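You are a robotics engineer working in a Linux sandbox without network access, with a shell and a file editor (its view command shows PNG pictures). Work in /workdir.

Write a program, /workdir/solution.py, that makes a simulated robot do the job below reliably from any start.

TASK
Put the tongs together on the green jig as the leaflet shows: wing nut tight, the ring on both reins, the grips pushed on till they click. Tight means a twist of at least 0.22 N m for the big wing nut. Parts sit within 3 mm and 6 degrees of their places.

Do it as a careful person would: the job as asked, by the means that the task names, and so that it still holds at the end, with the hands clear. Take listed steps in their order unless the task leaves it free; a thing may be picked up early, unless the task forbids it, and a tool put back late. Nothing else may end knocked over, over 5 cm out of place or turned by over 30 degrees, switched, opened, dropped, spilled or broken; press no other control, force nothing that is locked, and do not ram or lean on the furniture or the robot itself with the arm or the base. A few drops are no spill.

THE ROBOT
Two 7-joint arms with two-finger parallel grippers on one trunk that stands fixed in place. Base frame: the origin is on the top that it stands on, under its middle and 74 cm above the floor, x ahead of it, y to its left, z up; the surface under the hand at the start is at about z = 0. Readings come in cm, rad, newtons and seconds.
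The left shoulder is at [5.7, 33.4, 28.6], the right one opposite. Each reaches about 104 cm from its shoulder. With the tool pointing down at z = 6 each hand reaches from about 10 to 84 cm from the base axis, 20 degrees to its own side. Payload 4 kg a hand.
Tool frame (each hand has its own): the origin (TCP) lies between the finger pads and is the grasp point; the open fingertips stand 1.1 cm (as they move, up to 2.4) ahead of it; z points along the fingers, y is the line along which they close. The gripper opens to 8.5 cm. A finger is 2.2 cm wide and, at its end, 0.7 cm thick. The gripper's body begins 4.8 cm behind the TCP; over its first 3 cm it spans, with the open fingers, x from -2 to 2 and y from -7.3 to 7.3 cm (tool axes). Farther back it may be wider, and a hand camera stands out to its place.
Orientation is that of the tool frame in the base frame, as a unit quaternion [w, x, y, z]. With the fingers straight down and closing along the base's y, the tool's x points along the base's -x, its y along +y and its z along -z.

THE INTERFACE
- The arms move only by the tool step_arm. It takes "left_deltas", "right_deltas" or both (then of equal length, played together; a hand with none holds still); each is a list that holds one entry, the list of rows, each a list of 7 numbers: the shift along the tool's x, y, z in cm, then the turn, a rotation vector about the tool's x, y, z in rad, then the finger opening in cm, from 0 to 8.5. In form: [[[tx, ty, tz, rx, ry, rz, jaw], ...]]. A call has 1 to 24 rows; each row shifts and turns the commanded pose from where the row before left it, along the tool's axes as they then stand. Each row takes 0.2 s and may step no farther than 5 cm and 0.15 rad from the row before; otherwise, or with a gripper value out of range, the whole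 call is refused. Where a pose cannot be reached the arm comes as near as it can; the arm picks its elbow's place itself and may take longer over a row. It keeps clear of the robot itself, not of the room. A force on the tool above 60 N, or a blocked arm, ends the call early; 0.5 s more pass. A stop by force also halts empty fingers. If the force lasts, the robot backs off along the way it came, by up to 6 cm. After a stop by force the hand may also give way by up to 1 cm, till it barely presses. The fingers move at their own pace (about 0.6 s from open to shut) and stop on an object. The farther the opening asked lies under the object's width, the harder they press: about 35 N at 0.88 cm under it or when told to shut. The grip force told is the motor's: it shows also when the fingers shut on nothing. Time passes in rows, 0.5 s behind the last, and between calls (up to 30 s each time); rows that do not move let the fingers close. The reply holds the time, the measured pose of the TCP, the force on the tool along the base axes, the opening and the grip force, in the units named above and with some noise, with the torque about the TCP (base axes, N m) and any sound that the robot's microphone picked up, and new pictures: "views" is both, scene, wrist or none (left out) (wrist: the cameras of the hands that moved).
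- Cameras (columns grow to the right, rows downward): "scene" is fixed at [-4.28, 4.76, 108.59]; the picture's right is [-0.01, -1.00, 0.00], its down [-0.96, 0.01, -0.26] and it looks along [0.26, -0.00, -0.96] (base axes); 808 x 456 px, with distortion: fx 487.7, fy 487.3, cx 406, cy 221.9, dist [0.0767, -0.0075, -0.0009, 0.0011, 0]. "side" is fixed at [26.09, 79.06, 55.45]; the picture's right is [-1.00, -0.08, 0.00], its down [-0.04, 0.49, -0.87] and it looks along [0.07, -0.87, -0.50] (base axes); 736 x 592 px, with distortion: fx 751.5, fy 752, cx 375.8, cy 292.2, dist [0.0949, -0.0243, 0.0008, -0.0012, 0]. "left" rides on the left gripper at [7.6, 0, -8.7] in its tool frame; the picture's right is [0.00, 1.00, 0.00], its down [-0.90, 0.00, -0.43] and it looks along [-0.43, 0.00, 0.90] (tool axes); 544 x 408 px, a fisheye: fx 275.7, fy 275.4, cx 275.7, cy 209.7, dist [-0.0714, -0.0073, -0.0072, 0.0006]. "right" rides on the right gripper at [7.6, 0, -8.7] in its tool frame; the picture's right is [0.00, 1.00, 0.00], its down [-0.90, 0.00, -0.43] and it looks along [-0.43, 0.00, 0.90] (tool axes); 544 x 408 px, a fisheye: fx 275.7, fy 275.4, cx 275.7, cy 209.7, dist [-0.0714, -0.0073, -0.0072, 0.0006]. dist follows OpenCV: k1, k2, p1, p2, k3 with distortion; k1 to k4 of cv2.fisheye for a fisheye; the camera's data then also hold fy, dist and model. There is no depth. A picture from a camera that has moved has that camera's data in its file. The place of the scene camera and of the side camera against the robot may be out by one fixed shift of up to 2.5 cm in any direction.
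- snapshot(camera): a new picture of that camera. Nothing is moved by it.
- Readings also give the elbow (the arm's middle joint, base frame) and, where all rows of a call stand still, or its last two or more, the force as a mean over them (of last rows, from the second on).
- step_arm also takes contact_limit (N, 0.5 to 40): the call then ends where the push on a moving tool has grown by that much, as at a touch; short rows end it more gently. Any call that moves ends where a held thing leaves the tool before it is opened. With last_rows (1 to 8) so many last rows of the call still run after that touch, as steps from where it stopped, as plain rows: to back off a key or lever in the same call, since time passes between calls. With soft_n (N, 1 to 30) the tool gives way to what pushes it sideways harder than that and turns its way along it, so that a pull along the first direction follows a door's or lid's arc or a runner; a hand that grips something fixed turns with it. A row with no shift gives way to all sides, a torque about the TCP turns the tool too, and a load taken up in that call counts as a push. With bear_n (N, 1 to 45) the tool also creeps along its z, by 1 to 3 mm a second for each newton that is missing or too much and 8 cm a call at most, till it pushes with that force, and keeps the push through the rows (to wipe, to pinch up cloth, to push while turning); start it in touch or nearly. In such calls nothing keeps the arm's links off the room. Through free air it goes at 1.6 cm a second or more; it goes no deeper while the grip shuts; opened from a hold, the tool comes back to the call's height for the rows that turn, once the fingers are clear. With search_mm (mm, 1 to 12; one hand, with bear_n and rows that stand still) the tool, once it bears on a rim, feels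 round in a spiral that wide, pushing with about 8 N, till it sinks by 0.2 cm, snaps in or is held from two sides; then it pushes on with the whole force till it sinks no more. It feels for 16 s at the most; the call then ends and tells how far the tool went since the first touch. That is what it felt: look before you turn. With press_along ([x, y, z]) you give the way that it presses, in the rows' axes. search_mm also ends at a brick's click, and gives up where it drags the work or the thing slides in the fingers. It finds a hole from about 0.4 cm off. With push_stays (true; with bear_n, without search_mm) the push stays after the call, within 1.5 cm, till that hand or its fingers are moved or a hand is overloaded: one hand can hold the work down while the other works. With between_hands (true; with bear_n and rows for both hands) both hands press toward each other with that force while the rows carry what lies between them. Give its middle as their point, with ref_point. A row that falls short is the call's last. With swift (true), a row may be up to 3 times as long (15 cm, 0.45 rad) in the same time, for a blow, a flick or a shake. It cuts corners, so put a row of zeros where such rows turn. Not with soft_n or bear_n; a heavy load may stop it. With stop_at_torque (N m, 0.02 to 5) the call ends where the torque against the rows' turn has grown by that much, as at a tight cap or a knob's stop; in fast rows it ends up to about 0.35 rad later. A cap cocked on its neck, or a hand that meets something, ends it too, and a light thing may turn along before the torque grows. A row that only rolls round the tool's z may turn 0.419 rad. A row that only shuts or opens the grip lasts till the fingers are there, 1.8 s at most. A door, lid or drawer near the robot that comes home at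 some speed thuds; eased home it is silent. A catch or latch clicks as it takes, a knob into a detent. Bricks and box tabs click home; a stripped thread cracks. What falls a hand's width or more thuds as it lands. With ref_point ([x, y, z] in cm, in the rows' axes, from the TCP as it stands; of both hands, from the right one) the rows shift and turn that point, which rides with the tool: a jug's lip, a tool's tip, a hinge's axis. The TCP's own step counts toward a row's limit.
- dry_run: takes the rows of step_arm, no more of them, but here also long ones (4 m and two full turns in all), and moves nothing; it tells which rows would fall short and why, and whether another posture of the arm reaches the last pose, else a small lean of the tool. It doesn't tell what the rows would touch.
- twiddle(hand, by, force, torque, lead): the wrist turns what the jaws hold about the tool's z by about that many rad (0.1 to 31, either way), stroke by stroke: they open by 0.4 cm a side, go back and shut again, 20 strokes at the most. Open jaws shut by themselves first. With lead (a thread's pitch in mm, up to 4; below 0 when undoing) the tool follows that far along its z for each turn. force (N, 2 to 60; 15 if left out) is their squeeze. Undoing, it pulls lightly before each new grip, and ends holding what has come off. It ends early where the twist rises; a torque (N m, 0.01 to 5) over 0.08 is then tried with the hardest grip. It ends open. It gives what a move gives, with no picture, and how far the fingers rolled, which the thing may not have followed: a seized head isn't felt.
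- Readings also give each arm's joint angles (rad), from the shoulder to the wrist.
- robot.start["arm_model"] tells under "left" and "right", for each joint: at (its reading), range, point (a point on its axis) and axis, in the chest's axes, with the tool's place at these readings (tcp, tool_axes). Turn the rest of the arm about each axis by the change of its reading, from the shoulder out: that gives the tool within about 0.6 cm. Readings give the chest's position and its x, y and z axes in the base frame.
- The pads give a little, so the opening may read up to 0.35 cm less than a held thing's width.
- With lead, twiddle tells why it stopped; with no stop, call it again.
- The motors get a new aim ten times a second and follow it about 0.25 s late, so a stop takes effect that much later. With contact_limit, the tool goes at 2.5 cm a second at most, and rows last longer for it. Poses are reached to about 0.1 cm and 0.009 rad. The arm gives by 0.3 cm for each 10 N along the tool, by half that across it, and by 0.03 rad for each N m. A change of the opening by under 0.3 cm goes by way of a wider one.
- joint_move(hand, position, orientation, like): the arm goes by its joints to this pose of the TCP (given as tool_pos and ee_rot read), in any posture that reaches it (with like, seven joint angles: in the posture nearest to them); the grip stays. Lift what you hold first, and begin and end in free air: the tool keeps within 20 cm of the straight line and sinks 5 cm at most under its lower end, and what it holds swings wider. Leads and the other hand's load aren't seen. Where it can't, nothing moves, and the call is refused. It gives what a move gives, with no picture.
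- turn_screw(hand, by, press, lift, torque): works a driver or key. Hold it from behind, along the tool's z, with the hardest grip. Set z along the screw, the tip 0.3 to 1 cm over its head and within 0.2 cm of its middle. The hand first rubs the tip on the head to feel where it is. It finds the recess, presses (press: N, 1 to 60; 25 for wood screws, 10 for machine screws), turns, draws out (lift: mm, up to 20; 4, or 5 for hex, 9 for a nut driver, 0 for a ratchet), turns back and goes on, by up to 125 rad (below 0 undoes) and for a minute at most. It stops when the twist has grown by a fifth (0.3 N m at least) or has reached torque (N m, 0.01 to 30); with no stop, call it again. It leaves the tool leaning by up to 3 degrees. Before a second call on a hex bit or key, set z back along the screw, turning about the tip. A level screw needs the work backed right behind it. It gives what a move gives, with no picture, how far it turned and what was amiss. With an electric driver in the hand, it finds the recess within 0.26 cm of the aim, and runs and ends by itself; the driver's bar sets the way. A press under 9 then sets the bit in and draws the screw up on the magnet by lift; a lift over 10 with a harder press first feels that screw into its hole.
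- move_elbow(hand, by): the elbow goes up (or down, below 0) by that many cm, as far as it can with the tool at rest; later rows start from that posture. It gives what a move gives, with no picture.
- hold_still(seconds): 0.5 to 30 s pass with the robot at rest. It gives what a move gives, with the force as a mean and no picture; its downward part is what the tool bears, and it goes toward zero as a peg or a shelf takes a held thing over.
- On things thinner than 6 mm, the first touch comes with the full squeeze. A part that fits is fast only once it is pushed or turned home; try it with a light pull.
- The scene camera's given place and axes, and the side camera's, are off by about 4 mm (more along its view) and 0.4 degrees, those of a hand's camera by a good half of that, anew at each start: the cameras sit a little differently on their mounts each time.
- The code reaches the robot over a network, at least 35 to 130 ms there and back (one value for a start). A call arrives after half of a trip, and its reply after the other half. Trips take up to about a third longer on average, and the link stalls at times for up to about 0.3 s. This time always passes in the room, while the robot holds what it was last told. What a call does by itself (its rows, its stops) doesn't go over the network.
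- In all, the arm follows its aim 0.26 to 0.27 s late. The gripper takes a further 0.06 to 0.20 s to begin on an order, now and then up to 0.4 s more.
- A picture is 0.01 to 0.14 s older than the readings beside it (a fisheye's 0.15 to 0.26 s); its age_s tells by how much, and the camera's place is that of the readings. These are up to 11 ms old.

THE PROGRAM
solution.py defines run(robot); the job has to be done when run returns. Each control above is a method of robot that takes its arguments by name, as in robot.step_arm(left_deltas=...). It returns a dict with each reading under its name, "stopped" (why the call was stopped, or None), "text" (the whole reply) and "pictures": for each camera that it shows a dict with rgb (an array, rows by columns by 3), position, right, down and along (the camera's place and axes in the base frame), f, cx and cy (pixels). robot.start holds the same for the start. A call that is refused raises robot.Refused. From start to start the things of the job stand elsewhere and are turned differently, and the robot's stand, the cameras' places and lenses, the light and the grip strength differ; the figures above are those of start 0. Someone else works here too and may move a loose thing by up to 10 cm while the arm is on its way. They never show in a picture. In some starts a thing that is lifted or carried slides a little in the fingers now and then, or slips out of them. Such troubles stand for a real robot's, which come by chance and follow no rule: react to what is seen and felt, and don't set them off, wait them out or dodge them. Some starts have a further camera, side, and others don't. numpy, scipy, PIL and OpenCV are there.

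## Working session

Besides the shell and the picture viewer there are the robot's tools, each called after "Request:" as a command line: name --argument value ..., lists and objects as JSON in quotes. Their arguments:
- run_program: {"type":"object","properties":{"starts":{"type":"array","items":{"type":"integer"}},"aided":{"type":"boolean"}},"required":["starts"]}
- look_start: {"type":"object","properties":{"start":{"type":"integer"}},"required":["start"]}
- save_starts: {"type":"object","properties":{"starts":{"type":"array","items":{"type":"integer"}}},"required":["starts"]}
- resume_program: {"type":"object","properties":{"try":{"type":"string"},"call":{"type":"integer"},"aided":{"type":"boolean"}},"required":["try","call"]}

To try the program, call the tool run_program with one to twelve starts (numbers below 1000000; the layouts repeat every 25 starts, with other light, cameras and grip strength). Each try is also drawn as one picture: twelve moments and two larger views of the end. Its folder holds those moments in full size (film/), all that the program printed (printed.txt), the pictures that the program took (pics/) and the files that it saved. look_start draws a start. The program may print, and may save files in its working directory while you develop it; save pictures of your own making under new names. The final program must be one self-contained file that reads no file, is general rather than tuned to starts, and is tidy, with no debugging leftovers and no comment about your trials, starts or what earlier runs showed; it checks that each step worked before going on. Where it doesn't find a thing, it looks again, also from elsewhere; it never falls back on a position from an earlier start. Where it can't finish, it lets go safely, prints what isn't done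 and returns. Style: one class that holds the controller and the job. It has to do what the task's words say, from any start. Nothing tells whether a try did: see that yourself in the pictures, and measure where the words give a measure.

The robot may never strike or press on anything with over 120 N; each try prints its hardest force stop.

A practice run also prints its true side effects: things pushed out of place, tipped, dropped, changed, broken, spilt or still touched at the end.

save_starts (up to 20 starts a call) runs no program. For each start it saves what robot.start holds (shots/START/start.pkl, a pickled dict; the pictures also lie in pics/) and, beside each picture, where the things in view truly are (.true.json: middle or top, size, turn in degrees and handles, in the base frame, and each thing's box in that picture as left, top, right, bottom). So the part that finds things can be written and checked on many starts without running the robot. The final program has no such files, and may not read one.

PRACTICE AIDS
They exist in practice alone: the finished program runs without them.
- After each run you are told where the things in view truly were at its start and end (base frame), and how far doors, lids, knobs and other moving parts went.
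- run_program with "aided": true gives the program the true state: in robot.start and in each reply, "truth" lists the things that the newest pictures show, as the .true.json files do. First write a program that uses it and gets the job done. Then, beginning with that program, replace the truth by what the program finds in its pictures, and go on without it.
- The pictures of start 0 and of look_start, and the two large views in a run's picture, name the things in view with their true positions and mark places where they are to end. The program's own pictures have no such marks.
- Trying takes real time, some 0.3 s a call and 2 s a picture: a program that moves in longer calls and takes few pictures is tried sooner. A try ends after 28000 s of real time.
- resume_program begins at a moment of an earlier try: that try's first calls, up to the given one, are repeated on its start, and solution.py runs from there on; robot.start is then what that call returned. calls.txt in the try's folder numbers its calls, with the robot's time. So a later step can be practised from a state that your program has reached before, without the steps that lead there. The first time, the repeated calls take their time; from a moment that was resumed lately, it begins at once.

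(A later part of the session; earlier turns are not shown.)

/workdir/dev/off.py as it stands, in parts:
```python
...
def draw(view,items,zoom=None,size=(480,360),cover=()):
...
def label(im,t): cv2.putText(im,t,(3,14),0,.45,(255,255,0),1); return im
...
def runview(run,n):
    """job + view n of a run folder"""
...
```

```bash
cd /workdir; cat src/d_plan.py
```

```text
    # ------------------------------------------------------------------------------------------ planning

    def seats(self, name):
        """The poses in which a part may be put on the jig."""
        part = PARTS[name]
        rolls = [0, PI] if name == "ring" else [0]
        return [self.places["jig"] @ level(part.seat, 2 * PI * count / part.yaws) @ pose(turn=(roll, 0, 0))
                for count, roll in product(range(part.yaws), rolls)]

    def entry(self, name, seat):
        return pose(self.places["jig"][:3, :3] @ PARTS[name].entry) @ seat

    def has_entered(self, name, frame):
        """Whether a part at this pose is on the way between its entry and its seat."""
        offset, way = (inv(self.places["jig"]) @ frame)[:3, 3] - PARTS[name].seat, PARTS[name].entry
        along = offset @ way / norm(way)
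        return -2 < along < norm(way) - 1.2 and norm(offset - along * way / norm(way)) < 0.6

    @staticmethod
    def grasps(name, frame, ways, reaches):
        """Ways to take a part from where it lies, by these holds and sliding in sideways by these reaches.

        Each has the tool's pose in the part's frame and the shift from there to where the hand comes down.
        """
        floor = max(lowest(SHAPES[name], frame), 0) + 0.1
        for hold, side, tilt, reach in product(ways, (1, -1), TILTS, reaches):
            point, across = moved(frame, hold.point), side * frame[:3, :3] @ hold.across
            if abs(across[2]) < 0.25 and reach * tilt >= 0:
                down = (across[2] * across - UP) / np.sqrt(1 - across[2] ** 2)
                tool = pose(point)
                tool[:3, :3] = np.c_[np.cross(across, down), across, down]
                room = point[2] - floor - abs(across[2]) * (hold.width / 2 + 0.7)
                aside = 0 if room - 1.1 * abs(np.sin(tilt)) > hold.depth * np.cos(tilt) else np.clip(tilt, -0.6, 0.6)
                depth = min(hold.depth, (room - (1.1 - abs(aside)) * abs(np.sin(tilt))) / np.cos(tilt))
                out = pose(-reach * tool[:3, 0])
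                tool = tool @ pose(turn=(0, tilt, 0)) @ pose((aside, 0, depth - fingertip(hold.width)))
                unwatched = (inv(tool) @ frame)[0, 3] < -2.5
                if depth > -0.1:
                    yield Record(name=name, grasp=inv(frame) @ tool, out=out, width=hold.width, opening=hold.opening,
                                 sink=hold.sink, rough=hold.rough,
                                 cost=hold.cost + 3 * abs(tilt) + hold.depth - depth + unwatched + abs(reach) / 3)

    def effort(self, arm, tools, openings, things, out=np.eye(4)):
        """How awkward it is to come down to these tool poses, and then slide in from `out`; maybe infinite."""
        if tools[0][2, 2] > -0.45 or min(lowest(hand_shape(opening), tools[0]) for opening in openings) < 0:
            return np.inf
        top, cost = self.overhead(out @ tools[0]), 0
        stations = [(opening, tool) for opening, tool in product(openings, tools)]
        stations += [(openings[0], step @ tool) for step, tool in product(way_up(out, 5, 2.5), tools)]
        for opening, tool in stations:
            gap = clearance(hand_shape(opening), tool, things)
            if gap < 0.08:
                return np.inf
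            cost += 4 * max(0.4 - gap, 0)
        cost += overhang(top) + 0.2 * max(-arm.sign * top[1, 3] - 25, 0)
        for tool in (*tools, top):
            cost += self.posture(arm, tool).cost / (len(tools) + 1) if cost < np.inf else 0
        return cost

    def plan(self, name, places, goals=None, cramped=False, enough=0.3, is_useful=lambda index: True):
        """The easiest way to bring a part to its seat, or else to a useful one of these goals; None if there is none.

        From a `cramped` place the part may be gripped anyhow and drawn out sideways.
        """
        thing, part, frame, mounting = SHAPES[name], PARTS[name], places[name], goals is None
        goals = self.seats(name) if mounting else goals
        carries = sorted((np.dot(apart(goal, frame), (0.02, 0.1)), index) for index, goal in enumerate(goals))
        others = {side: self.obstacles(places, (name,), arm) for side, arm in self.arms.items()}
        ways = [hold for hold in part.holds if hold.mounts or not mounting] + rough_holds(thing, frame) * cramped
        loads = self.grasps(name, frame, ways, (0, 5, -5, 9, -9) if cramped else (0,))
        near = [other for other in self.obstacles(places, (name,))
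                if gap_between(thing, frame, *other[:2], 12) < 12 and not self.has_entered(name, frame)]
        best, efforts = Record(cost=np.inf), {}

        @lru_cache(None)
        def comes_free(shift):
            start = raised(frame, 0.25)
            return all(min(gap_between(thing, step @ start, other, place, 0) for step in way_up(pose(shift), 8, 0.5))
                       > gap_between(thing, start, other, place, 0) - 0.08 for other, place, _ in near)

        def delivery(arm, load, goal):
            stops = [raised(goal, part.drop), self.entry(name, goal)] if mounting else [goal]
            tools = [stop @ load.grasp for stop in stops]
            key = (arm.side, load.width, (tools[0].round(2) + 0.0).tobytes())
            if key not in efforts:
                efforts[key] = self.effort(arm, tools, (round(load.width + 0.7, 1), load.width), others[arm.side])
                efforts[key] += 3 * np.arccos(min(-tools[0][2, 2], 1))
                if mounting and name == "wing nut" and efforts[key] < np.inf and not self.can_wind(arm, tools[0]):
                    efforts[key] = np.inf
            return efforts[key]

        for load, arm in product(sorted(loads, key=lambda load: load.cost), self.arms.values()):
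            tool = frame @ load.grasp
            cost = load.cost + 0.2 * apart(arm.aim, tool)[1] + 0.5 * (arm.aim is arm.parking)
            cost += 1.5 * sum(side == arm.side and norm(grasp - load.grasp) < 0.1 for side, grasp in self.tried)
            if (cost + enough < best.cost and comes_free(tuple(load.out[:3, 3].round(1)))
                    and gap_between(hand_shape(load.opening), tool, thing, frame, 1) > 0.15):
                cost += self.effort(arm, [tool], (load.opening, load.width), others[arm.side], load.out)
                for carry, index in carries:
                    if cost + carry + enough < best.cost:
                        total = cost + carry + delivery(arm, load, goals[index])
                        if total < best.cost and is_useful(index):
                            best = Record(cost=total, arm=arm, load=load, goal=goals[index])
        return best if best.cost < np.inf else None

    def can_wind(self, arm, tool):
        """Whether the hand stands upright and has half a turn to go from this pose."""
        joints = self.posture(arm, tool).joints
        way = np.sign(self.linkage(arm, joints)[2][6] @ tool[:3, 2])
        return tool[2, 2] < -0.997 and arm.limits[6, 0] + 0.3 < joints[6] + way * PI < arm.limits[6, 1] - 0.3

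    def foreseen(self, name):
        """The places of all things as they will be when it is this part's turn."""
        earlier = list(PARTS)[:list(PARTS).index(name)]
        return {**self.places, **{other: self.seats(other)[0] for other in earlier if other not in self.mounted}}

    def plan_detour(self, name, places, last=False):
        """A way to set a part down where it is easier to take: upright, leaning so as to tip upright, or as it lies."""
        thing, frame, future = SHAPES[name], places[name], self.foreseen(name)
        things = self.obstacles(places, (name,)) + [(SHAPES[other], self.seats(other)[0], 0) for other in PARTS]
        spots = [spot for spot in product(range(22, 55, 6), range(-45, 46, 6))
                 if all(norm(spot - arm.shoulder[:2]) > 28 for arm in self.arms.values())]
        spots.sort(key=lambda spot: norm(spot - frame[:2, 3]) + norm(spot - places["jig"][:2, 3]))
        leaning = [pose(turn=(lean, 0, 0)) for lean in (0.5, -0.5) if name == "wing nut"]
        for attitudes, cramped in (([np.eye(4)], False), (leaning, False), ([pose(turn=turn_of(frame))] * (not last), True)):
            goals = (on_table(thing, level((*spot, 0), yaw) @ attitude)
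                     for spot, yaw, attitude in product(spots, np.arange(8) * PI / 4, attitudes))
            goals = list(islice((goal for goal in goals if clearance(thing, goal, things) > 2.9), 160))

            @lru_cache(None)
            def is_useful(index):
                there = goals[index] if cramped else laid_down(thing, goals[index], np.eye(4))
                return (self.plan(name, {**future, name: there}, enough=20)
                        or (cramped and there[2, 2] < 0.9 and self.plan_detour(name, {**places, name: there}, last=True)))

            if goals and (plan := self.plan(name, places, goals, cramped, 20 if last else 1.0, is_useful)):
                return plan
        return None
```

```bash
cd /workdir; cat src/e_job.py; cat dev/debug.py; cat dev/build.sh; head -48 /tmp/drops1.txt
```

```text
    # ------------------------------------------------------------------------------------------ handling

    def approach(self, arm, frame):
        if self.move(arm, frame, pace=0.5, contact_limit=6):
            raise RuntimeError(f"something is in the way of the {arm.side} hand")

    def reach_for(self, arm, load):
        """Bring the open fingers round a part, after a last look at it."""
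        name, tool = load.name, load.out @ self.places[load.name] @ load.grasp
        self.travel(arm, self.overhead(tool))
        arm.jaw = load.opening
        top = -lowest(SHAPES[name], FLIP @ self.places[name])
        hover = max(top + 1.2 - lowest(hand_shape(load.opening), tool), 2)
        self.approach(arm, raised(tool, hover))
        found = self.fit([self.look(arm)], name, self.places[name])
        if found.seen > 0.25:
            if found.quality < PLAUSIBLE - 0.04 or apart(found.pose, self.places[name])[0] > 0.7:
                raise RuntimeError(f"the {name} is no longer where it was")
            self.places[name] = found.pose
        tool = self.places[name] @ load.grasp
        self.move(arm, raised(load.out @ tool, hover))
        if load.out[:3, 3].any():
            self.approach(arm, load.out @ tool)
            arm.way_out = arm.aim
        if self.move(arm, tool, pace=0.35, contact_limit=5):
            if apart(arm.aim, tool)[0] > 0.3:
                raise RuntimeError(f"the fingers meet something beside the {name}")
        elif load.sink:
            self.move(arm, tool @ pose(load.sink * UP), pace=0.08, contact_limit=2.5)

    def pick(self, plan):
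        """Grip a part as planned, and lift it unless it is already on the way into its seat."""
        arm, load, name = plan.arm, plan.load, plan.load.name
        self.tried.append((arm.side, load.grasp))
        self.reach_for(arm, load)
        self.set_jaw(arm, max(load.width - 1.2, 0))
        self.strayed.add(name)
        width = float(self.sense(arm, "gripper_width"))
        if width < load.width - 0.5 if load.rough else abs(width - load.width) > 0.3:
            self.set_jaw(arm, load.opening)
            raise RuntimeError(f"the fingers do not hold the {name} as planned")
        frame = self.places.pop(name)
        load.grasp = load.grasp @ pose((inv(frame @ load.grasp) @ self.tool(arm))[:3, 3] * (1, 0, 1))
        load.source, arm.load = load.out @ frame, load
        if not self.has_entered(name, frame):
            if arm.way_out is None:
                self.move(arm, raised(arm.aim, 1.5), pace=0.5)
            self.rise(arm)
            self.check_hold(arm)

    def check_hold(self, arm):
        """Look how the load sits between the fingers, where it may have slid down or, less likely, turned."""
        view, name = self.look(arm), arm.load.name
        tool, frame = self.tool(arm), self.held(arm)
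        pads = level(moved(tool, 1.7 * UP), np.arctan2(-tool[0, 1], tool[1, 1]))
        best = self.fit([view], name, frame, FIXED)
        for turn, slide in product((None, 0, -0.15, 0.15), (0, 0.4, 0.8, 1.2, 1.6)):
            start = pads @ pose(-slide * UP, (0, turn or 0, 0)) @ inv(pads) @ frame
            if (best.quality < CERTAIN and not arm.load.rough
                    and gap_between(self.hand(arm), tool, SHAPES[name], start, 1) < 0.12):
                found = self.fit([view], name, start, SLID if turn is None else SWUNG, pads, slack=0.3)
                distance, angle = apart(pads, found.pose @ inv(frame) @ pads)
                found.quality -= 0.05 + 0.06 * distance + 0.7 * angle
                best = max(best, found, key=quality)
        arm.load.grasp = inv(best.pose) @ tool

    def present(self, arm, frame):
        """Carry the load to a pose, and correct for how it sits in the hand by then."""
        if apart(self.held(arm), frame)[0] > 1.5:
            self.travel(arm, self.overhead(frame @ arm.load.grasp, arm.load))
            self.approach(arm, frame @ arm.load.grasp)
        self.check_hold(arm)

    def let_go(self, arm, opening=None):
        load, self.places[arm.load.name], arm.load = arm.load, self.held(arm), None
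        self.set_jaw(arm, opening or round(load.width + 0.7, 1))

    def set_down(self, arm, frame):
        self.present(arm, raised(frame, 1.5))
        self.move(arm, raised(frame, 1.5) @ arm.load.grasp)
        self.move(arm, raised(frame, -0.5) @ arm.load.grasp, pace=0.2, contact_limit=3)
        self.let_go(arm)
        self.rise(arm)

    def insert(self, arm, seat):
        """Bring the load from its entry into its seat, trying round about where it meets an edge."""
        name, part = arm.load.name, PARTS[arm.load.name]
        entry, sideways = self.entry(name, seat), self.places["jig"][:3, 1]
        back = (entry - seat)[:3, 3] / norm(part.entry)

        def is_in():
            fingers = lowest(SHAPES[name], self.held(arm)) - lowest(self.hand(arm), self.tool(arm))
            return (self.held(arm) - seat)[:3, 3] @ back - np.clip(fingers, 0, part.drop) < part.short

        for across, up in NUDGES:
            nudge = across * sideways + up * np.cross(back, sideways)
            if not self.has_entered(name, self.held(arm)):
                self.present(arm, entry)
                if name == "wing nut" and (seat @ arm.load.grasp)[2, 2] > -np.cos(4 * DEGREE):
                    raise RuntimeError("the wing nut sits askew in the fingers")
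                self.move(arm, pose(nudge) @ entry @ arm.load.grasp)
            goal = pose(nudge - (name != "ring") * part.short * back) @ seat @ arm.load.grasp
            self.move(arm, goal, pace=0.2, contact_limit=part.force)
            for _ in range(2):
                if part.feel and not is_in():
                    self.step(arm, np.zeros((2, 6)), bear_n=part.force + 1, search_mm=4,
                              press_along=(-back @ arm.aim[:3, :3]).tolist())
            if is_in() and ("grip" not in name or self.has_clicked(arm, back)):
                return
            if self.move(arm, pose(back * ((entry - self.held(arm))[:3, 3] @ back)) @ arm.aim, pace=0.3,
                         contact_limit=2 * part.force):
                break
        raise RuntimeError(f"the {name} does not go into its place")

    def has_clicked(self, arm, back):
        """Whether the held grip was heard to click, or else withstands a light pull."""
        if self.reading.get("heard"):
            return True
        start, push = arm.aim, max(self.sense(arm, "force") @ back, 0)
        fast = self.move(arm, pose(0.8 * back) @ start, pace=0.1, contact_limit=push + 4)
        return fast and apart(arm.aim, start)[0] < 0.5

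    def settle(self, arm, seat):
        """Bring the load exactly to its seat, where nothing stops it."""
        for _ in range(5):
            if norm((self.held(arm) - seat)[:2, 3]) > 0.07:
                self.move(arm, pose((seat - self.held(arm))[:3, 3] / 2) @ seat @ arm.load.grasp, contact_limit=8)

    def wind(self, arm):
        """Run the held nut down the bolt by half turns, till it takes the wanted torque."""
        load = arm.load
        start = level(moved(self.places["jig"], (NUT_DOWN + 0.4 + fingertip(load.width)) * UP),
                      np.arctan2(-arm.aim[0, 1], arm.aim[1, 1])) @ FLIP
        self.roll(arm, PI, bear_n=3, stop_at_torque=0.3)
        for _ in range(2 * NUT_STROKES):
            self.let_go(arm, 6.0)
            self.roll(arm, -self.turned(arm, start))
            self.move(arm, start)
            arm.load = load
            self.set_jaw(arm, 0.0)
            self.strokes += 1
            if self.roll(arm, PI, stop_at_torque=0.2):
                for angle in [*np.arange(self.turned(arm, start) + 0.1, PI, 0.1), PI]:
                    self.move(arm, start @ pose(turn=angle * UP))
                    if self.sense(arm, "ft_torque")[2] > NUT_TORQUE:
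                        if self.strokes < NUT_STROKES:
                            raise RuntimeError("the wing nut jams before it is down")
                        return
        raise RuntimeError("the wing nut does not get tight")

    @staticmethod
    def turned(arm, start):
        return (turn_of(inv(start) @ arm.aim)[2] + 1) % (2 * PI) - 1

    # ------------------------------------------------------------------------------------------ the steps

    def survey(self):
        """Find the jig, set all cameras true on it, and find everything else."""
        scene = self.overview()
        for name in ("leaflet", "jig"):
            self.find(name, [scene])
        rough = self.places["jig"]
        for arm in self.arms.values():
            self.calibrate(arm)
        self.mountings["scene"] = inv(scene.given) @ pose((self.places["jig"] - rough)[:3, 3]) @ scene.given
        views = [self.overview(), *map(self.look, self.arms.values())]
        self.fit(views[:1], "jig", self.places["jig"], FIXED, mounting=SCENE_MOUNT)
        for name in ("leaflet", "lower half", "upper half", "first grip", "second grip", "brass washer",
                     "steel washer", "ring", "bolt", "wing nut"):
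            self.find(name, views)

    def set_aside(self, name):
        plan = self.plan_detour(name, self.places)
        if plan is None:
            raise RuntimeError(f"there is no way to take the {name}")
        self.pick(plan)
        self.set_down(plan.arm, plan.goal)

    def keep_at_hand(self, name):
        """Move a part away early if the tongs are going to cover it."""
        if name in self.strayed or self.plan(name, self.foreseen(name), enough=20) is None:
            self.inspect(name)
            if self.plan(name, self.foreseen(name), enough=20) is None:
                self.set_aside(name)

    def mount(self, name):
        """Put a part in its place on the jig and see that it sits there."""
        needs_force = name == "wing nut" or "grip" in name
        near = apart(self.places[name], self.seats(name)[0])[0] < 7
        if not (name in self.strayed and near and not needs_force and self.is_seated(name, [])):
            for _ in range(3):
                self.inspect(name)
                if plan := self.plan(name, self.places):
                    break
                self.set_aside(name)
            else:
                raise RuntimeError(f"there is no way to bring the {name} to its place")
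            self.pick(plan)
            self.insert(plan.arm, plan.goal)
            if name == "wing nut":
                self.wind(plan.arm)
            elif name == "ring":
                self.settle(plan.arm, plan.goal)
            self.let_go(plan.arm, 3.0 if name == "wing nut" else None)
            self.rise(plan.arm)
            plan.arm.jaw = 8.5
            if name != "wing nut" and not self.is_seated(name, [self.look(plan.arm)]):
                raise RuntimeError(f"the {name} does not sit in its place")
        self.mounted.add(name)
        self.tried = []

    def recover(self):
        """Put back what a hand still holds, and get both hands clear of the work."""
        for arm in self.arms.values():
            if arm.load and self.has_entered(arm.load.name, self.held(arm)):
                self.let_go(arm)
            elif arm.load:
                self.set_down(arm, arm.load.source)
            self.rise(arm)

    def attempt(self, step, *arguments, tries=10):
        for remaining in reversed(range(tries)):
            try:
                self.recover()
                return step(*arguments)
            except (RuntimeError, self.robot.Refused) as setback:
                if not remaining:
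                    raise
                print(f"Trying again: {setback}.")

    def withdraw(self, arm):
        """Put down whatever the hand may still hold, right where it is, and take the hand away."""
        try:
            if arm.load:
                drop = lowest(SHAPES[arm.load.name], self.held(arm))
                self.move(arm, raised(arm.aim, -drop), pace=0.3, contact_limit=3)
                self.let_go(arm)
            self.park(arm)
        except (RuntimeError, self.robot.Refused) as setback:
            print(f"The {arm.side} hand stays where it is: {setback}.")

    def run(self):
        try:
            self.attempt(self.survey, tries=3)
            for name in ("wing nut", "ring", "first grip", "second grip"):
                self.attempt(self.keep_at_hand, name)
            for name in (*PARTS, "ring"):
                self.mounted.discard(name)
                self.attempt(self.mount, name)
            print("The tongs are put together.")
        except (RuntimeError, self.robot.Refused) as setback:
            missing = ", ".join(name for name in PARTS if name not in self.mounted)
            print(f"Giving up: {setback}. Not in place: {missing}.")
        for arm in sorted(self.arms.values(), key=lambda arm: arm.load is None):
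            self.withdraw(arm)


def run(robot):
    TongsJob(robot).run()
# ---- development add-on
import pickle as _pk, time as _tm, traceback as _tb, copy as _cp, shutil as _sh
np.set_printoptions(precision=2, suppress=True, linewidth=200)
_LOG = open("log.txt", "w", buffering=1); _T0 = _tm.time(); _C0 = _tm.process_time()
def _log(*a): print(*a, file=_LOG)
def _show(T): return "[%.2f %.2f %.2f|%.1f %.1f %.1f]" % (*T[:3, 3], *Rotation.from_matrix(T[:3, :3]).as_euler("xyz", degrees=True))
_Base = TongsJob
_SKIP = ("robot", "reading", "arms", "depth", "surveyed", "fits", "skip")
class TongsJob(_Base):
    skip = set(); fits = []; n = 0; calls = 0; depth = 0; surveyed = False
    def rel(self, T): return _show(inv(self.places["jig"]) @ T) if "jig" in self.places else _show(T)
    def truths(self, name):
        key = name.split()[-1] if "washer" not in name else name
        return [t for t in self.reading.get("truth", []) if key in t["name"]]
    def truth(self, name):
        J = self.places.get("jig", np.eye(4))
        return " ".join("T%s y%.0f t%.0f" % (moved(inv(J), np.array(t["centre"], float)), t["yaw"] - np.degrees(np.arctan2(J[1, 0], J[0, 0])), t["tilt"]) for t in self.truths(name))
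    def state(self):
        state = {k: v for k, v in vars(self).items() if k not in _SKIP}
        state["arms"] = {s: {k: (vars(v) if k == "load" and v else v) for k, v in vars(a).items() if k in ("aim", "jaw", "load", "way_out")} for s, a in self.arms.items()}
        return state
    def order(self, arm, control, yielding=False, **a):
        want = arm.aim; self.calls += 1
        try: return super().order(arm, control, yielding, **a)
        finally:
            r = self.reading; t = self.tool(arm); rows = a.get(arm.side + "_deltas", [[]])[0]
            _log("   #%d %s %s%s" % (self.calls, arm.side[0], control[:4], len(rows) or ""), " ".join("%s=%.2g" % (k[:4], v) for k, v in a.items() if k in ("bear_n", "search_mm", "contact_limit", "stop_at_torque")),
                 self.rel(t @ FLIP), "e", (t - want)[:3, 3], "F", np.array(r[arm.side + "_force"]), "Tz", r[arm.side + "_ft_torque"][2], "w", r[arm.side + "_gripper_width"], "g%.0f" % r[arm.side + "_grip_force"],
                 ("held " + self.rel(self.held(arm))) if arm.load else "", (r["stopped"] or "").split("hand): ")[-1][:70], *["%s=%s" % (k, v) for k, v in r.items() if not k.startswith(("left", "right", "chest", "stopped")) and k not in ("text", "time", "pictures", "truth", "arm_model")])
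    def develop(self, camera, picture):
        self.n += 1; self.calls += camera == "scene"
        _pk.dump(dict(cam=camera, pic={**picture, "rgb": cv2.imencode(".png", picture["rgb"])[1]}, reading={k: v for k, v in self.reading.items() if k != "pictures"}, state=self.state()), open("v%03d.pkl" % self.n, "wb"))
        v = super().develop(camera, picture); v.n = self.n
        return v
    def fit(self, views, name, frame, *a, **k):
        f = super().fit(views, name, frame, *a, **k)
        self.fits.append(f)
        if not self.depth: _log("  fit v%d" % views[0].n, name, self.rel(f.pose), "d", _show(inv(frame) @ f.pose), "q%.2f s%.2f c%.2f seen%.2f" % (f.quality, f.support, f.contrast, f.seen), self.truth(name))
        return f
    def spot(self, view, name, *a):
        self.depth += 1
        try: f = super().spot(view, name, *a)
        finally: self.depth -= 1
        _log("  spot v%d" % view.n, name, "r%.0f" % a[1] if a[1:] else "", self.rel(f.pose), "q%.2f seen%.2f" % (f.quality, f.seen), self.truth(name))
        return f
    def check_hold(self, arm):
        g = arm.load.grasp; self.depth += 1; self.fits = []
        try: super().check_hold(arm)
        finally: self.depth -= 1
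        t = self.tool(arm); T = [moved(inv(t), np.array(q["centre"], float)) for q in self.truths(arm.load.name)]; T = [(c, q["tilt"]) for c, q in zip(T, self.truths(arm.load.name)) if norm(c) < 9]
        _log("  HOLD v%d" % self.n, arm.load.name, _show(inv(arm.load.grasp) @ np.eye(4)), "SAME" if apart(g, arm.load.grasp)[0] < 1e-3 else "CHANGED " + _show(g @ inv(arm.load.grasp)), "q", np.array([f.quality for f in self.fits]), "T", *T[:1])
    def calibrate(self, arm):
        super().calibrate(arm); _log(" CAL", arm.side, "jig", _show(self.places["jig"]), "mount", _show(self.mountings[arm.side]))
    def pick(self, plan):
        _log(" PICK", plan.load.name, plan.arm.side, "cost %.1f" % plan.cost, "open", plan.load.opening, "out", plan.load.out[:2, 3], "rough" * plan.load.rough, "grasp", _show(plan.load.grasp @ FLIP), "goal", self.rel(plan.goal)); super().pick(plan)
    def survey(self):
        if not self.surveyed: super().survey()
    def mount(self, name):
        if name in self.skip: self.skip = self.skip - {name}; self.mounted.add(name)
        else: super().mount(name)
    def keep_at_hand(self, name):
        if not self.mounted: super().keep_at_hand(name)
    def attempt(self, step, *a, **k):
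        def logged(*a):
            _log("STEP", step.__name__, *a, "call", self.calls, "t %.0f real %.0f cpu %.0f" % (self.reading["time"], _tm.time() - _T0, _tm.process_time() - _C0))
            _pk.dump(self.state(), open("s%d.pkl" % self.calls, "wb"))
            try: return step(*a)
            except Exception as e:
                _log("SETBACK", repr(e)[:300]); raise
        return super().attempt(logged, *a, **k)
    def recover(self):
        if _BUDGET[0] < 0: raise _Abort()
        try: super().recover()
        except Exception as e:
            _log("SETBACK in recover", repr(e)[:300]); raise
class _Abort(BaseException): pass
_BUDGET = [3]
_print = print
def print(*a, **k):
    _print(*a, **k)
    if not k and str(a[0]).startswith("Trying again") : _BUDGET[0] -= 0.4 if "no longer" in a[0] else 0 if "left the" in a[0] else 1
def _job(robot):
    import glob, os
    if robot.start["time"] > 0.5:
        d = "/workdir/runs/" + _RESUME[0]; now = robot.start; _sh.copy(d + "/start.pkl", "start.pkl")
        job = TongsJob(Record(start=_pk.load(open(d + "/start.pkl", "rb")))); job.robot, job.reading, job.surveyed = robot, now, True
        f = d + "/s%s.pkl" % _RESUME[1]
        state = _pk.load(open(f, "rb")) if os.path.exists(f) else _pk.load(open(d + "/v015.pkl", "rb"))["state"]
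        for k, v in state.items():
            if k != "arms": setattr(job, k, v)
        for s, a in job.arms.items():
            for k, v in state["arms"][s].items(): setattr(a, k, Record(**v) if isinstance(v, dict) else v)
            if apart(a.aim, job.tool(a))[0] > 0.5: a.aim = job.tool(a)
        job.calls = int(_RESUME[1]); job.skip = set(job.mounted); job.mounted = set(job.mounted); job.strayed |= job.mounted | getattr(job, "fallen", set())
        return job
    _pk.dump({k: v for k, v in robot.start.items() if k != "pictures"}, open("start.pkl", "wb"))
    return TongsJob(robot)
def run(robot):
    job = _job(robot)
    try: job.run()
    except _Abort: print("ABORTED")
    except Exception: _log(_tb.format_exc()); raise
    finally:
        _log("END t %.0f real %.0f cpu %.0f" % (job.reading["time"], _tm.time() - _T0, _tm.process_time() - _C0))
        if "jig" in job.places: _log("JIG", _show(job.places["jig"]))
#!/bin/bash
# build.sh [final] | [RUN CALL [experiment.py]] | [- - experiment.py]
cd /workdir/src; cat $(cat order) > ../solution.py
if [ "$1" != final ]; then
  echo; echo "_RESUME = '$1', '$2'" >> ../solution.py; cat ../dev/debug.py >> ../solution.py; [ -n "$3" ] && cat "$3" >> ../solution.py
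fi
python3 -m py_compile ../solution.py && wc -l ../solution.py
1 L7 lower half   at [-2.7 -6.2  1.6] tilt 0 MOUNT2.1 1s
2 L12 brass washer at [-15.3  -3.6   0. ] tilt 0 MOUNT1.0 1s
0 L12 bolt         at [-15.2 -11.1   0.9] tilt 96 MOUNT8.1 3s
3 L12 upper half   at [  3.9 -13.9   1. ] tilt 0 MOUNT2.1 1s
4 L10 steel washer at [-8.8  5.2  0. ] tilt 0 MOUNT0.9 1s
6 L6 ring         at [-9.2 -4.6  0.7] tilt 90 MOUNT7.7 5s
7 L14 first grip   at [32.3 -0.4  1.1] tilt 0 MOUNT0.9 1s
8 L10 second grip  at [30.3 -6.3  1.1] tilt 0 MOUNT1.1 0s
9 L6 bolt         at [-18.5   0.8   0.9] tilt 96 MOUNT8.1 3s
10 L11 lower half   at [-0.8 -5.4  1.6] tilt 0 MOUNT6.5 2s
11 L2 brass washer at [-8.7 -0.2  0. ] tilt 0 FAIL 8s
12 L9 upper half   at [ 1.9 -7.6  1.6] tilt 0 MOUNT6.9 2s
13 L13 steel washer at [-3.2 -0.7  0.7] tilt 0 FAIL 8s
5 L10 wing nut     at [ 4.6 -4.3  1.9] tilt 119 RO119(13.9) 29(7.6) MOUNT0.9 52s
15 L13 ring         at [22.1 -3.1  0.7] tilt 90 RO90(13.1) MOUNT6.8 47s
16 L8 first grip   at [32.1  0.2  1.1] tilt 0 MOUNT0.9 0s
17 L11 second grip  at [47.6 -1.3  1.1] tilt 0 MOUNT1.3 0s
18 L13 bolt         at [-7.8  1.7  0.9] tilt 96 R96(4.5) MOUNT8.0 25s
19 L8 lower half   at [ -3.9 -10.2   1.6] tilt 0 0(5.9) MOUNT1.0 11s
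20 L13 brass washer at [-10.8   3.3   0. ] tilt 0 MOUNT0.9 1s
14 L2 wing nut     at [25.5 -4.4  1.2] tilt 119 R119(4.1) 29(7.9) MOUNT1.0 114s
21 L4 upper half   at [ 3.5 -3.1  1.6] tilt 0 FAIL 15s
22 L11 steel washer at [-8.4 -0.4  0. ] tilt 0 FAIL 10s
24 L5 ring         at [ 3.  -6.2  1.6] tilt 0 MOUNT3.9 3s
25 L7 first grip   at [ 51.  -18.8   1.1] tilt 0 MOUNT3.7 5s
26 L12 second grip  at [38.   7.3  1.1] tilt 0 MOUNT1.0 0s
27 L0 bolt         at [-13.5 -14.1   0.9] tilt 96 96(1.7) MOUNT8.2 41s
23 L0 wing nut     at [ 7.6 -9.7  1.9] tilt 119 R119(5.7) 29(7.8) MOUNT1.3 51s
28 L9 lower half   at [-2.  -5.6  1.6] tilt 0 MOUNT2.0 1s
29 L14 brass washer at [-7.1  1.8  0. ] tilt 0 FAIL 10s
31 L8 steel washer at [-12.4   0.4   0. ] tilt 0 MOUNT2.2 1s
30 L1 upper half   at [  0.1 -13.6   1.6] tilt 0 FAIL 15s
32 L13 wing nut     at [7.5 1.3 1.9] tilt 119 FAIL 15s
34 L0 first grip   at [29.6  9.2  1.1] tilt 0 MOUNT2.8 2s
33 L13 ring         at [-5.8  1.6  1.6] tilt 0 O0(5.8) MOUNT1.9 16s
35 L1 second grip  at [31.2  2.4  1.1] tilt 0 MOUNT6.6 6s
37 L2 lower half   at [-3.2 -6.9  1.6] tilt 0 MOUNT3.5 1s
38 L3 brass washer at [ -5.9 -11.5   0. ] tilt 0 MOUNT0.9 1s
39 L14 upper half   at [ 2.1 -9.4  1. ] tilt 0 MOUNT2.8 1s
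40 L8 steel washer at [-7.3 -2.7  0. ] tilt 0 FAIL 13s
36 L5 bolt         at [-13.4 -13.5   0.9] tilt 96 96(2.6) MOUNT7.9 22s
42 L1 ring         at [2.6 7.6 0.7] tilt 90 90(1.1) MOUNT6.5 64s
43 L7 first grip   at [ 46.2 -18.1   1.1] tilt 0 MOUNT4.5 8s
44 L10 second grip  at [32.1  4.8  1.1] tilt 0 O0(2.7) MOUNT1.3 10s
45 L13 bolt         at [-5.6 -2.2  1.6] tilt 96 MOUNT10.1 2s
46 L7 lower half   at [-1.6 -8.4  1. ] tilt 0 0(5.2) MOUNT1.6 11s
47 L1 brass washer at [-2.1 -6.4  0. ] tilt 0 MOUNT2.9 1s
48 L1 upper half   at [-4.6 -7.   1.6] tilt 0 MOUNT5.2 3s
```

```bash
cd /workdir; cat dev/off.py; cat dev/sub.py; cat dev/drops.py; grep -E "spot v|fit v|SETBACK|STEP" runs/038_start7/log.txt | cut -c1-170 | head -70
```

```text
import sys,pickle,json,time,types,importlib.util,numpy as np,cv2,os
sys.path.insert(0,'/workdir/dev'); from mont import mont
np.set_printoptions(precision=2,suppress=True,linewidth=170)
def load():
    src=''.join(open('/workdir/src/'+f).read() for f in open('/workdir/src/order').read().split())
    fn='/tmp/sol_%d.py'%os.getpid(); open(fn,'w').write(src); sp=importlib.util.spec_from_file_location('sol',fn); m=importlib.util.module_from_spec(sp); sys.modules['sol']=m; sp.loader.exec_module(m); return m
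S=load()
def job(start): return S.TongsJob(types.SimpleNamespace(start=start))
def shot(n): return pickle.load(open(f'/workdir/shots/{n}/start.pkl','rb'))
def truth(things):
    o={}; D=np.pi/180; halves=[]; grips=[]
    for t in things:
        c=np.array(t['centre'],float); y=t['yaw']*D; n=t['name']
        if 'bolt' in n: o['bolt']=S.level(c-[0,0,2.15],y)
        elif 'washer' in n: o[n]=S.level(c-[0,0,.11],0)
        elif 'nut' in n: o['wing nut']=S.level(c-[0,0,1.1],y)
        elif 'ring' in n: o['ring']=S.level(c,y)
        elif 'grip' in n: grips.append(S.level(c,y))
        elif 'rest' in n: o['rest']=S.level(c*[1,1,0],y)
        elif 'peg' in n or 'leaf' in n: o[n]=S.level(c*[1,1,0],y)
    for k,g in zip(('first grip','second grip'),grips): o[k]=g
    if 'rest' in o:
        o['lower half']=o['rest']@S.pose((-6.4,-2.2,2.58)); o['upper half']=o['rest']@S.pose((-6.4,2.2,2.58))
    return o
def shot_truth(n):
    th={}
    for c in ('scene','side','left','right'):
        for t in json.load(open(f'/workdir/shots/{n}/pics/000_{c}.true.json'))['things']: th[t['name'],tuple(t['centre'])]=t
    return truth(th.values())
def draw(view,items,zoom=None,size=(480,360),cover=()):
    im=view.rgb[:,:,::-1].astype(np.uint8).copy(); P=[]
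    for th,T in items:
        th=S.SHAPES[th] if isinstance(th,str) else th
        eye=view.camera[:3,3]; f=np.einsum("ijk,ik->ij",th.normals,S.moved(np.linalg.inv(T),eye)-th.points)>0; sh=(th.normals[:,0]*th.normals[:,1]).sum(1)<.5
        k=((f[:,0]!=f[:,1])|(f.all(1)&sh))
        if (th.colours!='').any(): k&=th.colours!=''
        p=S.moved(T,th.points[k]); p=p[~S.hidden(p,eye,[(th,T,-.04),*cover])]; uv=S.project(view,p); P.append(uv[S.in_picture(view,uv)])
    uv=np.vstack(P) if P else np.zeros((0,2))
    if zoom and len(uv):
        lo=uv.min(0)-zoom;hi=uv.max(0)+zoom;c=(lo+hi)/2;k=min(size[0]/(hi-lo)[0],size[1]/(hi-lo)[1],7)
        M=np.array([[k,0,size[0]/2-k*c[0]],[0,k,size[1]/2-k*c[1]]]); im=cv2.warpAffine(im,M,size,flags=cv2.INTER_CUBIC); uv=uv@M[:,:2].T+M[:,2]
    for p in uv: cv2.circle(im,tuple(np.round(p*8).astype(int).tolist()),8 if zoom else 3,(255,0,255),-1,cv2.LINE_AA,3)
    return im
PAL=dict(table=(90,140,170),green=(0,200,0),brown=(0,40,110),orange=(0,110,255),brass=(0,255,255),steel=(255,130,60),black=(0,0,0),paper=(255,255,255))
def classes(view):
    return np.clip(sum(view.shares[c][...,None]*np.array(v) for c,v in PAL.items())/sum(view.shares.values())[...,None],0,255).astype(np.uint8)
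def label(im,t): cv2.putText(im,t,(3,14),0,.45,(255,255,0),1); return im
def oldview(j,path,cam=None):
    d=pickle.load(open(path,'rb')); p=d['pic']; r=dict(d.get('last') or d['r']); j.reading=r
    if cam is None: cam=min(j.arms,key=lambda s:np.linalg.norm(np.array(r[s+'_tool_pos'])-p['position']))
    arm=j.arms[cam]; p={**p,'position':S.moved(j.tool(arm),S.CAMERA_PLACE)}
    return j.develop(cam,p)
def show(T): return np.r_[T[:3,3],S.turn_of(T)/S.DEGREE]
def start1():
    j=job(shot(1)); j.places=shot_truth(1); j.places['jig']=S.level((39.2,-1.2,0),-1.56); j.mountings=pickle.load(open('/tmp/m1.pkl','rb')) if os.path.exists('/tmp/m1.pkl') else {}
    if j.mountings: j.places['jig']=j.mountings.pop('jig')
    return j

def runview(run,n):
    """job + view n of a run folder"""
    import glob
    d=glob.glob(f'/workdir/runs/{run}*')[0]; j=job(pickle.load(open(d+'/start.pkl','rb'))); v=pickle.load(open(d+f'/v{n:03d}.pkl','rb'))
    j.reading=v['reading']; st=v['state']
    for k in st:
        if k!='arms': setattr(j,k,st[k])
    for s,a in st['arms'].items():
        for k,x in a.items(): setattr(j.arms[s],k,types.SimpleNamespace(**x) if isinstance(x,dict) else x)
    for a in j.arms.values():
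        if a.load and not hasattr(a.load,'rough'): a.load.rough=False
    p=dict(v['pic']); p['rgb']=cv2.imdecode(p['rgb'],1); j.mounted=set(j.mounted); j.strayed|=j.mounted
    w=j.develop(v['cam'],p); w.n=n
    if v['cam'] in j.arms: w.tool=j.tool(j.arms[v['cam']])
    return j,w
def sub(f,a,b,n=1):
    f={'A':'src/a_head.py','T':'src/a_tables.py','B':'src/b_arm.py','C':'src/c_see.py','P':'src/d_plan.py','E':'src/e_job.py','D':'dev/debug.py'}.get(f,f)
    f='/workdir/'+f if f[0]!='/' else f
    s=open(f).read(); assert s.count(a)>=1,(f,a); assert n==0 or s.count(a)==1,('multiple',f,a); open(f,'w').write(s.replace(a,b))
"""Monte Carlo: can the planner deal with a dropped part?"""
import sys; sys.path.insert(0,'/workdir/dev')
from off import *
from multiprocessing import Pool
cv2.setNumThreads(1)
L=pickle.load(open('/workdir/dev/layouts.pkl','rb'))
def case(seed,names):
    r=np.random.default_rng(seed); n=int(r.integers(15)); name=names[seed%len(names)]; j=job(shot(n)); j.places=dict(L[n])
    for a in j.arms.values(): a.aim=a.parking
    j.places=j.foreseen(name); j.mounted=set(list(S.PARTS)[:list(S.PARTS).index(name)]); th=S.SHAPES[name]; j.strayed={name}
    a,b=j.places[name][:3,3],j.entry(name,j.seats(name)[0])[:3,3]; others=j.bodies((name,))+[(S.TRUNK,np.eye(4),0)]+[(x.base,np.eye(4),0) for x in j.arms.values()]
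    while True:
        p=a+(b-a)*r.uniform()+r.normal(0,3,3); A=[np.eye(4)] if 'half' in name else [np.eye(4)]*(name!='bolt' and name!='wing nut')+S.PARTS[name].topples
        T=S.on_table(th,S.level(p,r.uniform(0,6.28) if 'half' not in name else S.turn_of(j.places[name])[2]+r.normal(0,.3))@A[r.integers(len(A))])
        for z in (0,.62,.67)+((2.1,) if 'half' in name else ()):
            if S.clearance(th,S.raised(T,z+.01),others)>0:
                if z==0 or S.clearance(th,S.raised(T,z-.1),others)<0: j.places[name]=S.raised(T,z); return n,name,j
                break
def one(a):
    seed,names=a; n,name,j=case(seed,names); t=time.time(); out=[]; T0=np.linalg.inv(j.places['jig'])@j.places[name]
    for _ in range(4):
        p=j.plan(name,j.places)
        if p: out.append('MOUNT%.1f'%p.cost); break
        p=j.plan_detour(name,j.places)
        if not p: out.append('FAIL'); break
        tilt=np.degrees(np.arccos(min(1,p.goal[2,2]))); out.append('%s%s%.0f(%.1f)'%('R'*p.load.rough,'O'*bool(p.load.out[:3,3].any()),tilt,p.cost))
        j.places[name]=p.goal if tilt>35 or name!='wing nut' else S.on_table(S.SHAPES[name],S.level(p.goal[:3,3],np.arctan2(p.goal[1,0],p.goal[0,0])))
    else: out.append('LOOP')
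    s='%d L%d %-12s at %s tilt %.0f %s %.0fs'%(seed,n,name,T0[:3,3].round(1),np.degrees(np.arccos(min(1,T0[2,2]))),' '.join(out),time.time()-t); print(s,flush=True); return s
if __name__=='__main__':
    names=sys.argv[3].split(',') if len(sys.argv)>3 else list(S.PARTS)
    with Pool(2) as p: p.map(one,[(s,names) for s in range(int(sys.argv[1]),int(sys.argv[2]))],1)
STEP survey call 194 t 624 real 526 cpu 0
STEP keep_at_hand wing nut call 194 t 624 real 526 cpu 0
STEP keep_at_hand ring call 194 t 624 real 526 cpu 0
STEP keep_at_hand first grip call 194 t 624 real 526 cpu 0
STEP keep_at_hand second grip call 194 t 624 real 526 cpu 0
STEP mount bolt call 194 t 624 real 526 cpu 0
STEP mount lower half call 194 t 624 real 526 cpu 0
STEP mount brass washer call 194 t 624 real 526 cpu 0
STEP mount upper half call 194 t 624 real 526 cpu 0
STEP mount steel washer call 194 t 624 real 526 cpu 0
STEP mount wing nut call 194 t 624 real 526 cpu 0
  fit v64 wing nut [26.61 1.81 1.24|119.0 0.0 36.6] d [0.00 0.00 0.00|0.0 0.0 0.0] q-0.00 s0.00 c-0.00 seen0.71 T[28.48  5.82  1.3 ] y-39 t68
  spot v64 wing nut r2 [28.01 4.06 1.17|121.0 4.1 66.6] q0.26 seen0.71 T[28.48  5.82  1.3 ] y-39 t68
  spot v64 wing nut r13 [28.00 4.96 1.89|124.8 -9.4 142.4] q0.62 seen0.65 T[28.48  5.82  1.3 ] y-39 t68
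  fit v65 wing nut [27.26 4.91 1.48|109.8 -34.1 118.7] d [0.48 -0.68 -0.12|-24.6 -1.6 32.8] q0.36 s0.40 c0.28 seen0.68 T[28.48  5.82  1.3 ] y-39 t68
  spot v65 wing nut r2 [27.78 6.64 1.29|112.2 -14.5 48.6] q0.39 seen0.49 T[28.48  5.82  1.3 ] y-39 t68
  spot v65 wing nut r13 [26.72 7.64 1.68|86.5 0.4 -24.2] q0.42 seen0.53 T[28.48  5.82  1.3 ] y-39 t68
  fit v66 wing nut [28.24 5.00 1.80|116.4 -4.7 160.5] d [-0.17 0.05 0.18|-7.7 12.2 -14.0] q0.28 s0.34 c0.13 seen0.64 T[28.48  5.82  1.3 ] y-39 t68
  spot v66 wing nut r2 [27.03 5.39 1.86|75.9 -7.4 130.3] q0.38 seen0.74 T[28.48  5.82  1.3 ] y-39 t68
  spot v66 wing nut r13 [27.03 5.39 1.86|75.9 -7.4 130.3] q0.38 seen0.74 T[28.48  5.82  1.3 ] y-39 t68
  spot v67 wing nut  [26.56 7.30 0.89|93.7 -0.5 -15.8] q0.52 seen0.67 T[28.48  5.82  1.3 ] y-39 t68
  spot v68 wing nut  [-1.17 4.80 2.31|120.5 -3.1 -20.6] q0.69 seen0.64 T[28.48  5.82  1.3 ] y-39 t68
  fit v69 wing nut [-1.15 4.61 2.45|111.5 -4.6 -40.4] d [0.06 -0.01 0.11|-12.0 -16.0 11.8] q0.41 s0.47 c0.29 seen0.64 T[28.48  5.82  1.3 ] y-39 t68
  spot v69 wing nut r2 [-2.69 6.16 0.95|78.5 3.0 -13.9] q0.32 seen0.80 T[28.48  5.82  1.3 ] y-39 t68
  spot v69 wing nut r13 [-8.55 5.60 2.15|87.0 -6.3 154.5] q0.33 seen0.65 T[28.48  5.82  1.3 ] y-39 t68
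  fit v70 wing nut [-1.22 4.90 2.69|106.9 -7.4 -12.3] d [-0.14 0.13 -0.14|-12.9 9.3 -0.5] q0.50 s0.54 c0.41 seen0.68 T[28.48  5.82  1.3 ] y-39 t68
  spot v70 wing nut r2 [-1.49 4.80 2.50|115.9 -6.8 -11.7] q0.47 seen0.67 T[28.48  5.82  1.3 ] y-39 t68
  spot v70 wing nut r13 [10.17 6.24 0.79|-4.9 0.5 -179.9] q0.36 seen0.80 T[28.48  5.82  1.3 ] y-39 t68
  fit v71 wing nut [-1.23 5.00 2.41|110.6 11.3 -20.2] d [-0.10 -0.13 -0.04|-9.1 -6.9 -12.7] q0.44 s0.49 c0.35 seen0.71 T[28.48  5.82  1.3 ] y-39 t68
  spot v71 wing nut r2 [-1.79 5.05 2.18|110.3 -8.8 -9.5] q0.42 seen0.71 T[28.48  5.82  1.3 ] y-39 t68
  spot v71 wing nut r13 [-1.72 5.30 1.54|82.2 -8.7 -10.5] q0.38 seen0.70 T[28.48  5.82  1.3 ] y-39 t68
  spot v72 wing nut  [-17.44 34.30 1.26|129.2 -8.7 -76.2] q0.50 seen0.61 T[28.48  5.82  1.3 ] y-39 t68
  spot v73 wing nut  [-2.20 4.89 1.55|87.1 -5.3 11.1] q0.54 seen0.75 T[28.48  5.82  1.3 ] y-39 t68
  spot v74 wing nut  [-8.55 6.61 0.53|-5.1 0.2 -177.0] q0.48 seen0.68 T[28.48  5.82  1.3 ] y-39 t68
  spot v75 wing nut  [27.16 7.26 1.85|119.5 3.2 -29.1] q0.44 seen0.53 T[28.48  5.82  1.3 ] y-39 t68
  spot v76 wing nut  [27.90 7.10 1.46|120.1 0.8 -22.1] q0.61 seen0.54 T[28.48  5.82  1.3 ] y-39 t68
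  fit v77 wing nut [28.10 7.22 1.63|105.1 3.0 -34.7] d [0.10 -0.08 -0.09|-15.1 -12.0 4.4] q0.28 s0.33 c0.16 seen0.51 T[28.48  5.82  1.3 ] y-39 t68
  spot v77 wing nut r2 [26.92 7.35 1.06|87.9 -1.6 -30.1] q0.41 seen0.45 T[28.48  5.82  1.3 ] y-39 t68
  spot v77 wing nut r13 [26.84 7.80 2.00|82.3 -2.6 -21.9] q0.44 seen0.55 T[28.48  5.82  1.3 ] y-39 t68
  fit v78 wing nut [27.58 7.06 1.65|115.9 11.4 -33.8] d [-0.21 0.08 0.17|-2.5 -15.3 -3.6] q0.44 s0.42 c0.50 seen0.52 T[28.48  5.82  1.3 ] y-39 t68
  spot v78 wing nut r2 [27.44 6.79 1.32|123.1 4.7 -33.1] q0.40 seen0.48 T[28.48  5.82  1.3 ] y-39 t68
  spot v78 wing nut r13 [27.55 6.39 1.28|135.8 4.1 -35.4] q0.41 seen0.52 T[28.48  5.82  1.3 ] y-39 t68
  fit v79 wing nut [27.62 6.52 1.60|119.5 1.1 -40.0] d [-0.01 0.23 0.52|-1.5 -15.6 8.9] q0.26 s0.25 c0.29 seen0.61 T[28.48  5.82  1.3 ] y-39 t68
  spot v79 wing nut r2 [26.45 7.13 1.17|101.9 -1.6 -6.7] q0.33 seen0.79 T[28.48  5.82  1.3 ] y-39 t68
  spot v79 wing nut r13 [27.75 6.44 0.58|-13.2 3.2 179.4] q0.44 seen0.79 T[28.48  5.82  1.3 ] y-39 t68
  spot v80 wing nut  [-8.97 6.02 1.33|89.8 -1.6 151.8] q0.59 seen0.60 T[28.48  5.82  1.3 ] y-39 t68
  fit v81 wing nut [-9.18 6.16 1.72|89.0 -4.3 137.8] d [0.32 -0.02 0.15|-1.8 -14.0 2.8] q0.39 s0.36 c0.44 seen0.62 T[28.48  5.82  1.3 ] y-39 t68
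  spot v81 wing nut r2 [-9.06 5.55 3.91|108.4 -5.1 137.8] q0.37 seen0.71 T[28.48  5.82  1.3 ] y-39 t68
  spot v81 wing nut r13 [-9.16 5.85 2.72|90.6 -3.5 136.6] q0.39 seen0.66 T[28.48  5.82  1.3 ] y-39 t68
  fit v82 wing nut [-7.96 7.02 4.42|98.8 -1.9 161.1] d [-0.07 0.09 0.15|9.3 9.3 0.3] q0.32 s0.40 c0.14 seen0.75 T[28.48  5.82  1.3 ] y-39 t68
  spot v82 wing nut r2 [-6.99 8.34 3.47|126.2 -0.9 1.4] q0.38 seen0.61 T[28.48  5.82  1.3 ] y-39 t68
  spot v82 wing nut r13 [-16.38 12.51 1.10|109.9 -2.0 131.4] q0.31 seen0.79 T[28.48  5.82  1.3 ] y-39 t68
  fit v83 wing nut [-8.68 6.56 1.50|91.1 -1.0 158.3] d [-0.07 -0.03 0.59|1.4 6.5 -0.6] q0.34 s0.32 c0.39 seen0.43 T[28.48  5.82  1.3 ] y-39 t68
  spot v83 wing nut r2 [-7.60 8.18 3.28|116.3 -13.7 -8.8] q0.36 seen0.57 T[28.48  5.82  1.3 ] y-39 t68
  spot v83 wing nut r13 [-1.07 3.11 1.33|81.3 -3.3 131.4] q0.46 seen0.71 T[28.48  5.82  1.3 ] y-39 t68
  spot v84 wing nut  [-17.46 34.28 1.27|129.6 -8.3 -76.5] q0.49 seen0.61 T[28.48  5.82  1.3 ] y-39 t68
  spot v85 wing nut  [-2.37 5.19 1.49|84.9 -5.4 15.5] q0.61 seen0.75 T[28.48  5.82  1.3 ] y-39 t68
SETBACK RuntimeError('the wing nut cannot be made out')
STEP mount wing nut call 240 t 882 real 881 cpu 135
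  fit v86 wing nut [-2.48 5.02 1.13|65.5 -25.4 -0.9] d [-0.18 -0.36 0.11|-26.6 -16.5 19.5] q0.36 s0.42 c0.22 seen0.77 T[28.48  5.82  1.3 ] y-39 t68
  spot v86 wing nut r2 [-0.55 6.55 1.72|117.8 2.5 33.2] q0.30 seen0.65 T[28.48  5.82  1.3 ] y-39 t68
  spot v86 wing nut r13 [-2.10 6.47 1.04|84.1 1.8 -30.1] q0.33 seen0.82 T[28.48  5.82  1.3 ] y-39 t68
  fit v87 wing nut [-2.33 5.49 1.08|75.5 -26.0 4.1] d [0.07 -0.39 -0.31|-14.6 -12.0 20.1] q0.47 s0.47 c0.47 seen0.66 T[28.48  5.82  1.3 ] y-39 t68
  spot v87 wing nut r2 [-1.47 4.72 2.43|115.2 -5.3 -12.2] q0.49 seen0.69 T[28.48  5.82  1.3 ] y-39 t68
  spot v87 wing nut r13 [-1.29 4.87 1.61|87.2 -1.7 -14.5] q0.39 seen0.78 T[28.48  5.82  1.3 ] y-39 t68
  fit v88 wing nut [-2.21 5.19 1.28|86.4 -21.2 3.8] d [0.14 -0.23 0.02|-2.8 -12.2 15.1] q0.43 s0.44 c0.41 seen0.66 T[28.48  5.82  1.3 ] y-39 t68
  spot v88 wing nut r2 [-1.54 4.90 2.56|118.1 1.0 -15.3] q0.45 seen0.71 T[28.48  5.82  1.3 ] y-39 t68
  spot v88 wing nut r13 [-1.54 4.90 2.54|118.2 1.2 -15.3] q0.45 seen0.71 T[28.48  5.82  1.3 ] y-39 t68
  spot v89 wing nut  [27.76 4.66 1.26|82.0 0.8 145.0] q0.64 seen0.73 T[28.48  5.82  1.3 ] y-39 t68
  fit v90 wing nut [27.84 4.93 1.16|77.5 -3.5 143.2] d [0.09 -0.13 0.25|-4.7 -2.4 4.1] q0.49 s0.51 c0.43 seen0.76 T[28.48  5.82  1.3 ] y-39 t68
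```

```bash
cd /workdir; cat > /tmp/v.py <<'E'
from off import *
ims=[]
for n in (64,65,66,68,69,70,76,77,67):
    j,v=runview('038',n); ims.append(label(cv2.resize(draw(v,[('leaflet',j.places['leaflet']),('jig',j.places['jig'])]),(640,480)),str(n)+v.name))
cv2.imwrite('pics/m.png',np.vstack([np.hstack(ims[i:i+3]) for i in (0,3,6)]))
E
PYTHONPATH=dev python3 /tmp/v.py
```

```text
Traceback (most recent call last):
  File "/tmp/v.py", line 1, in <module>
    from off import *
  File "/workdir/dev/off.py", line 1, in <module>
    import sys,pickle,json,time,types,importlib.util,numpy as np,cv2,os
ModuleNotFoundError: No module named 'cv2'
```

View /workdir/pics/m.png

```text
The path /workdir/pics/m.png does not exist. Please provide a valid path.
```

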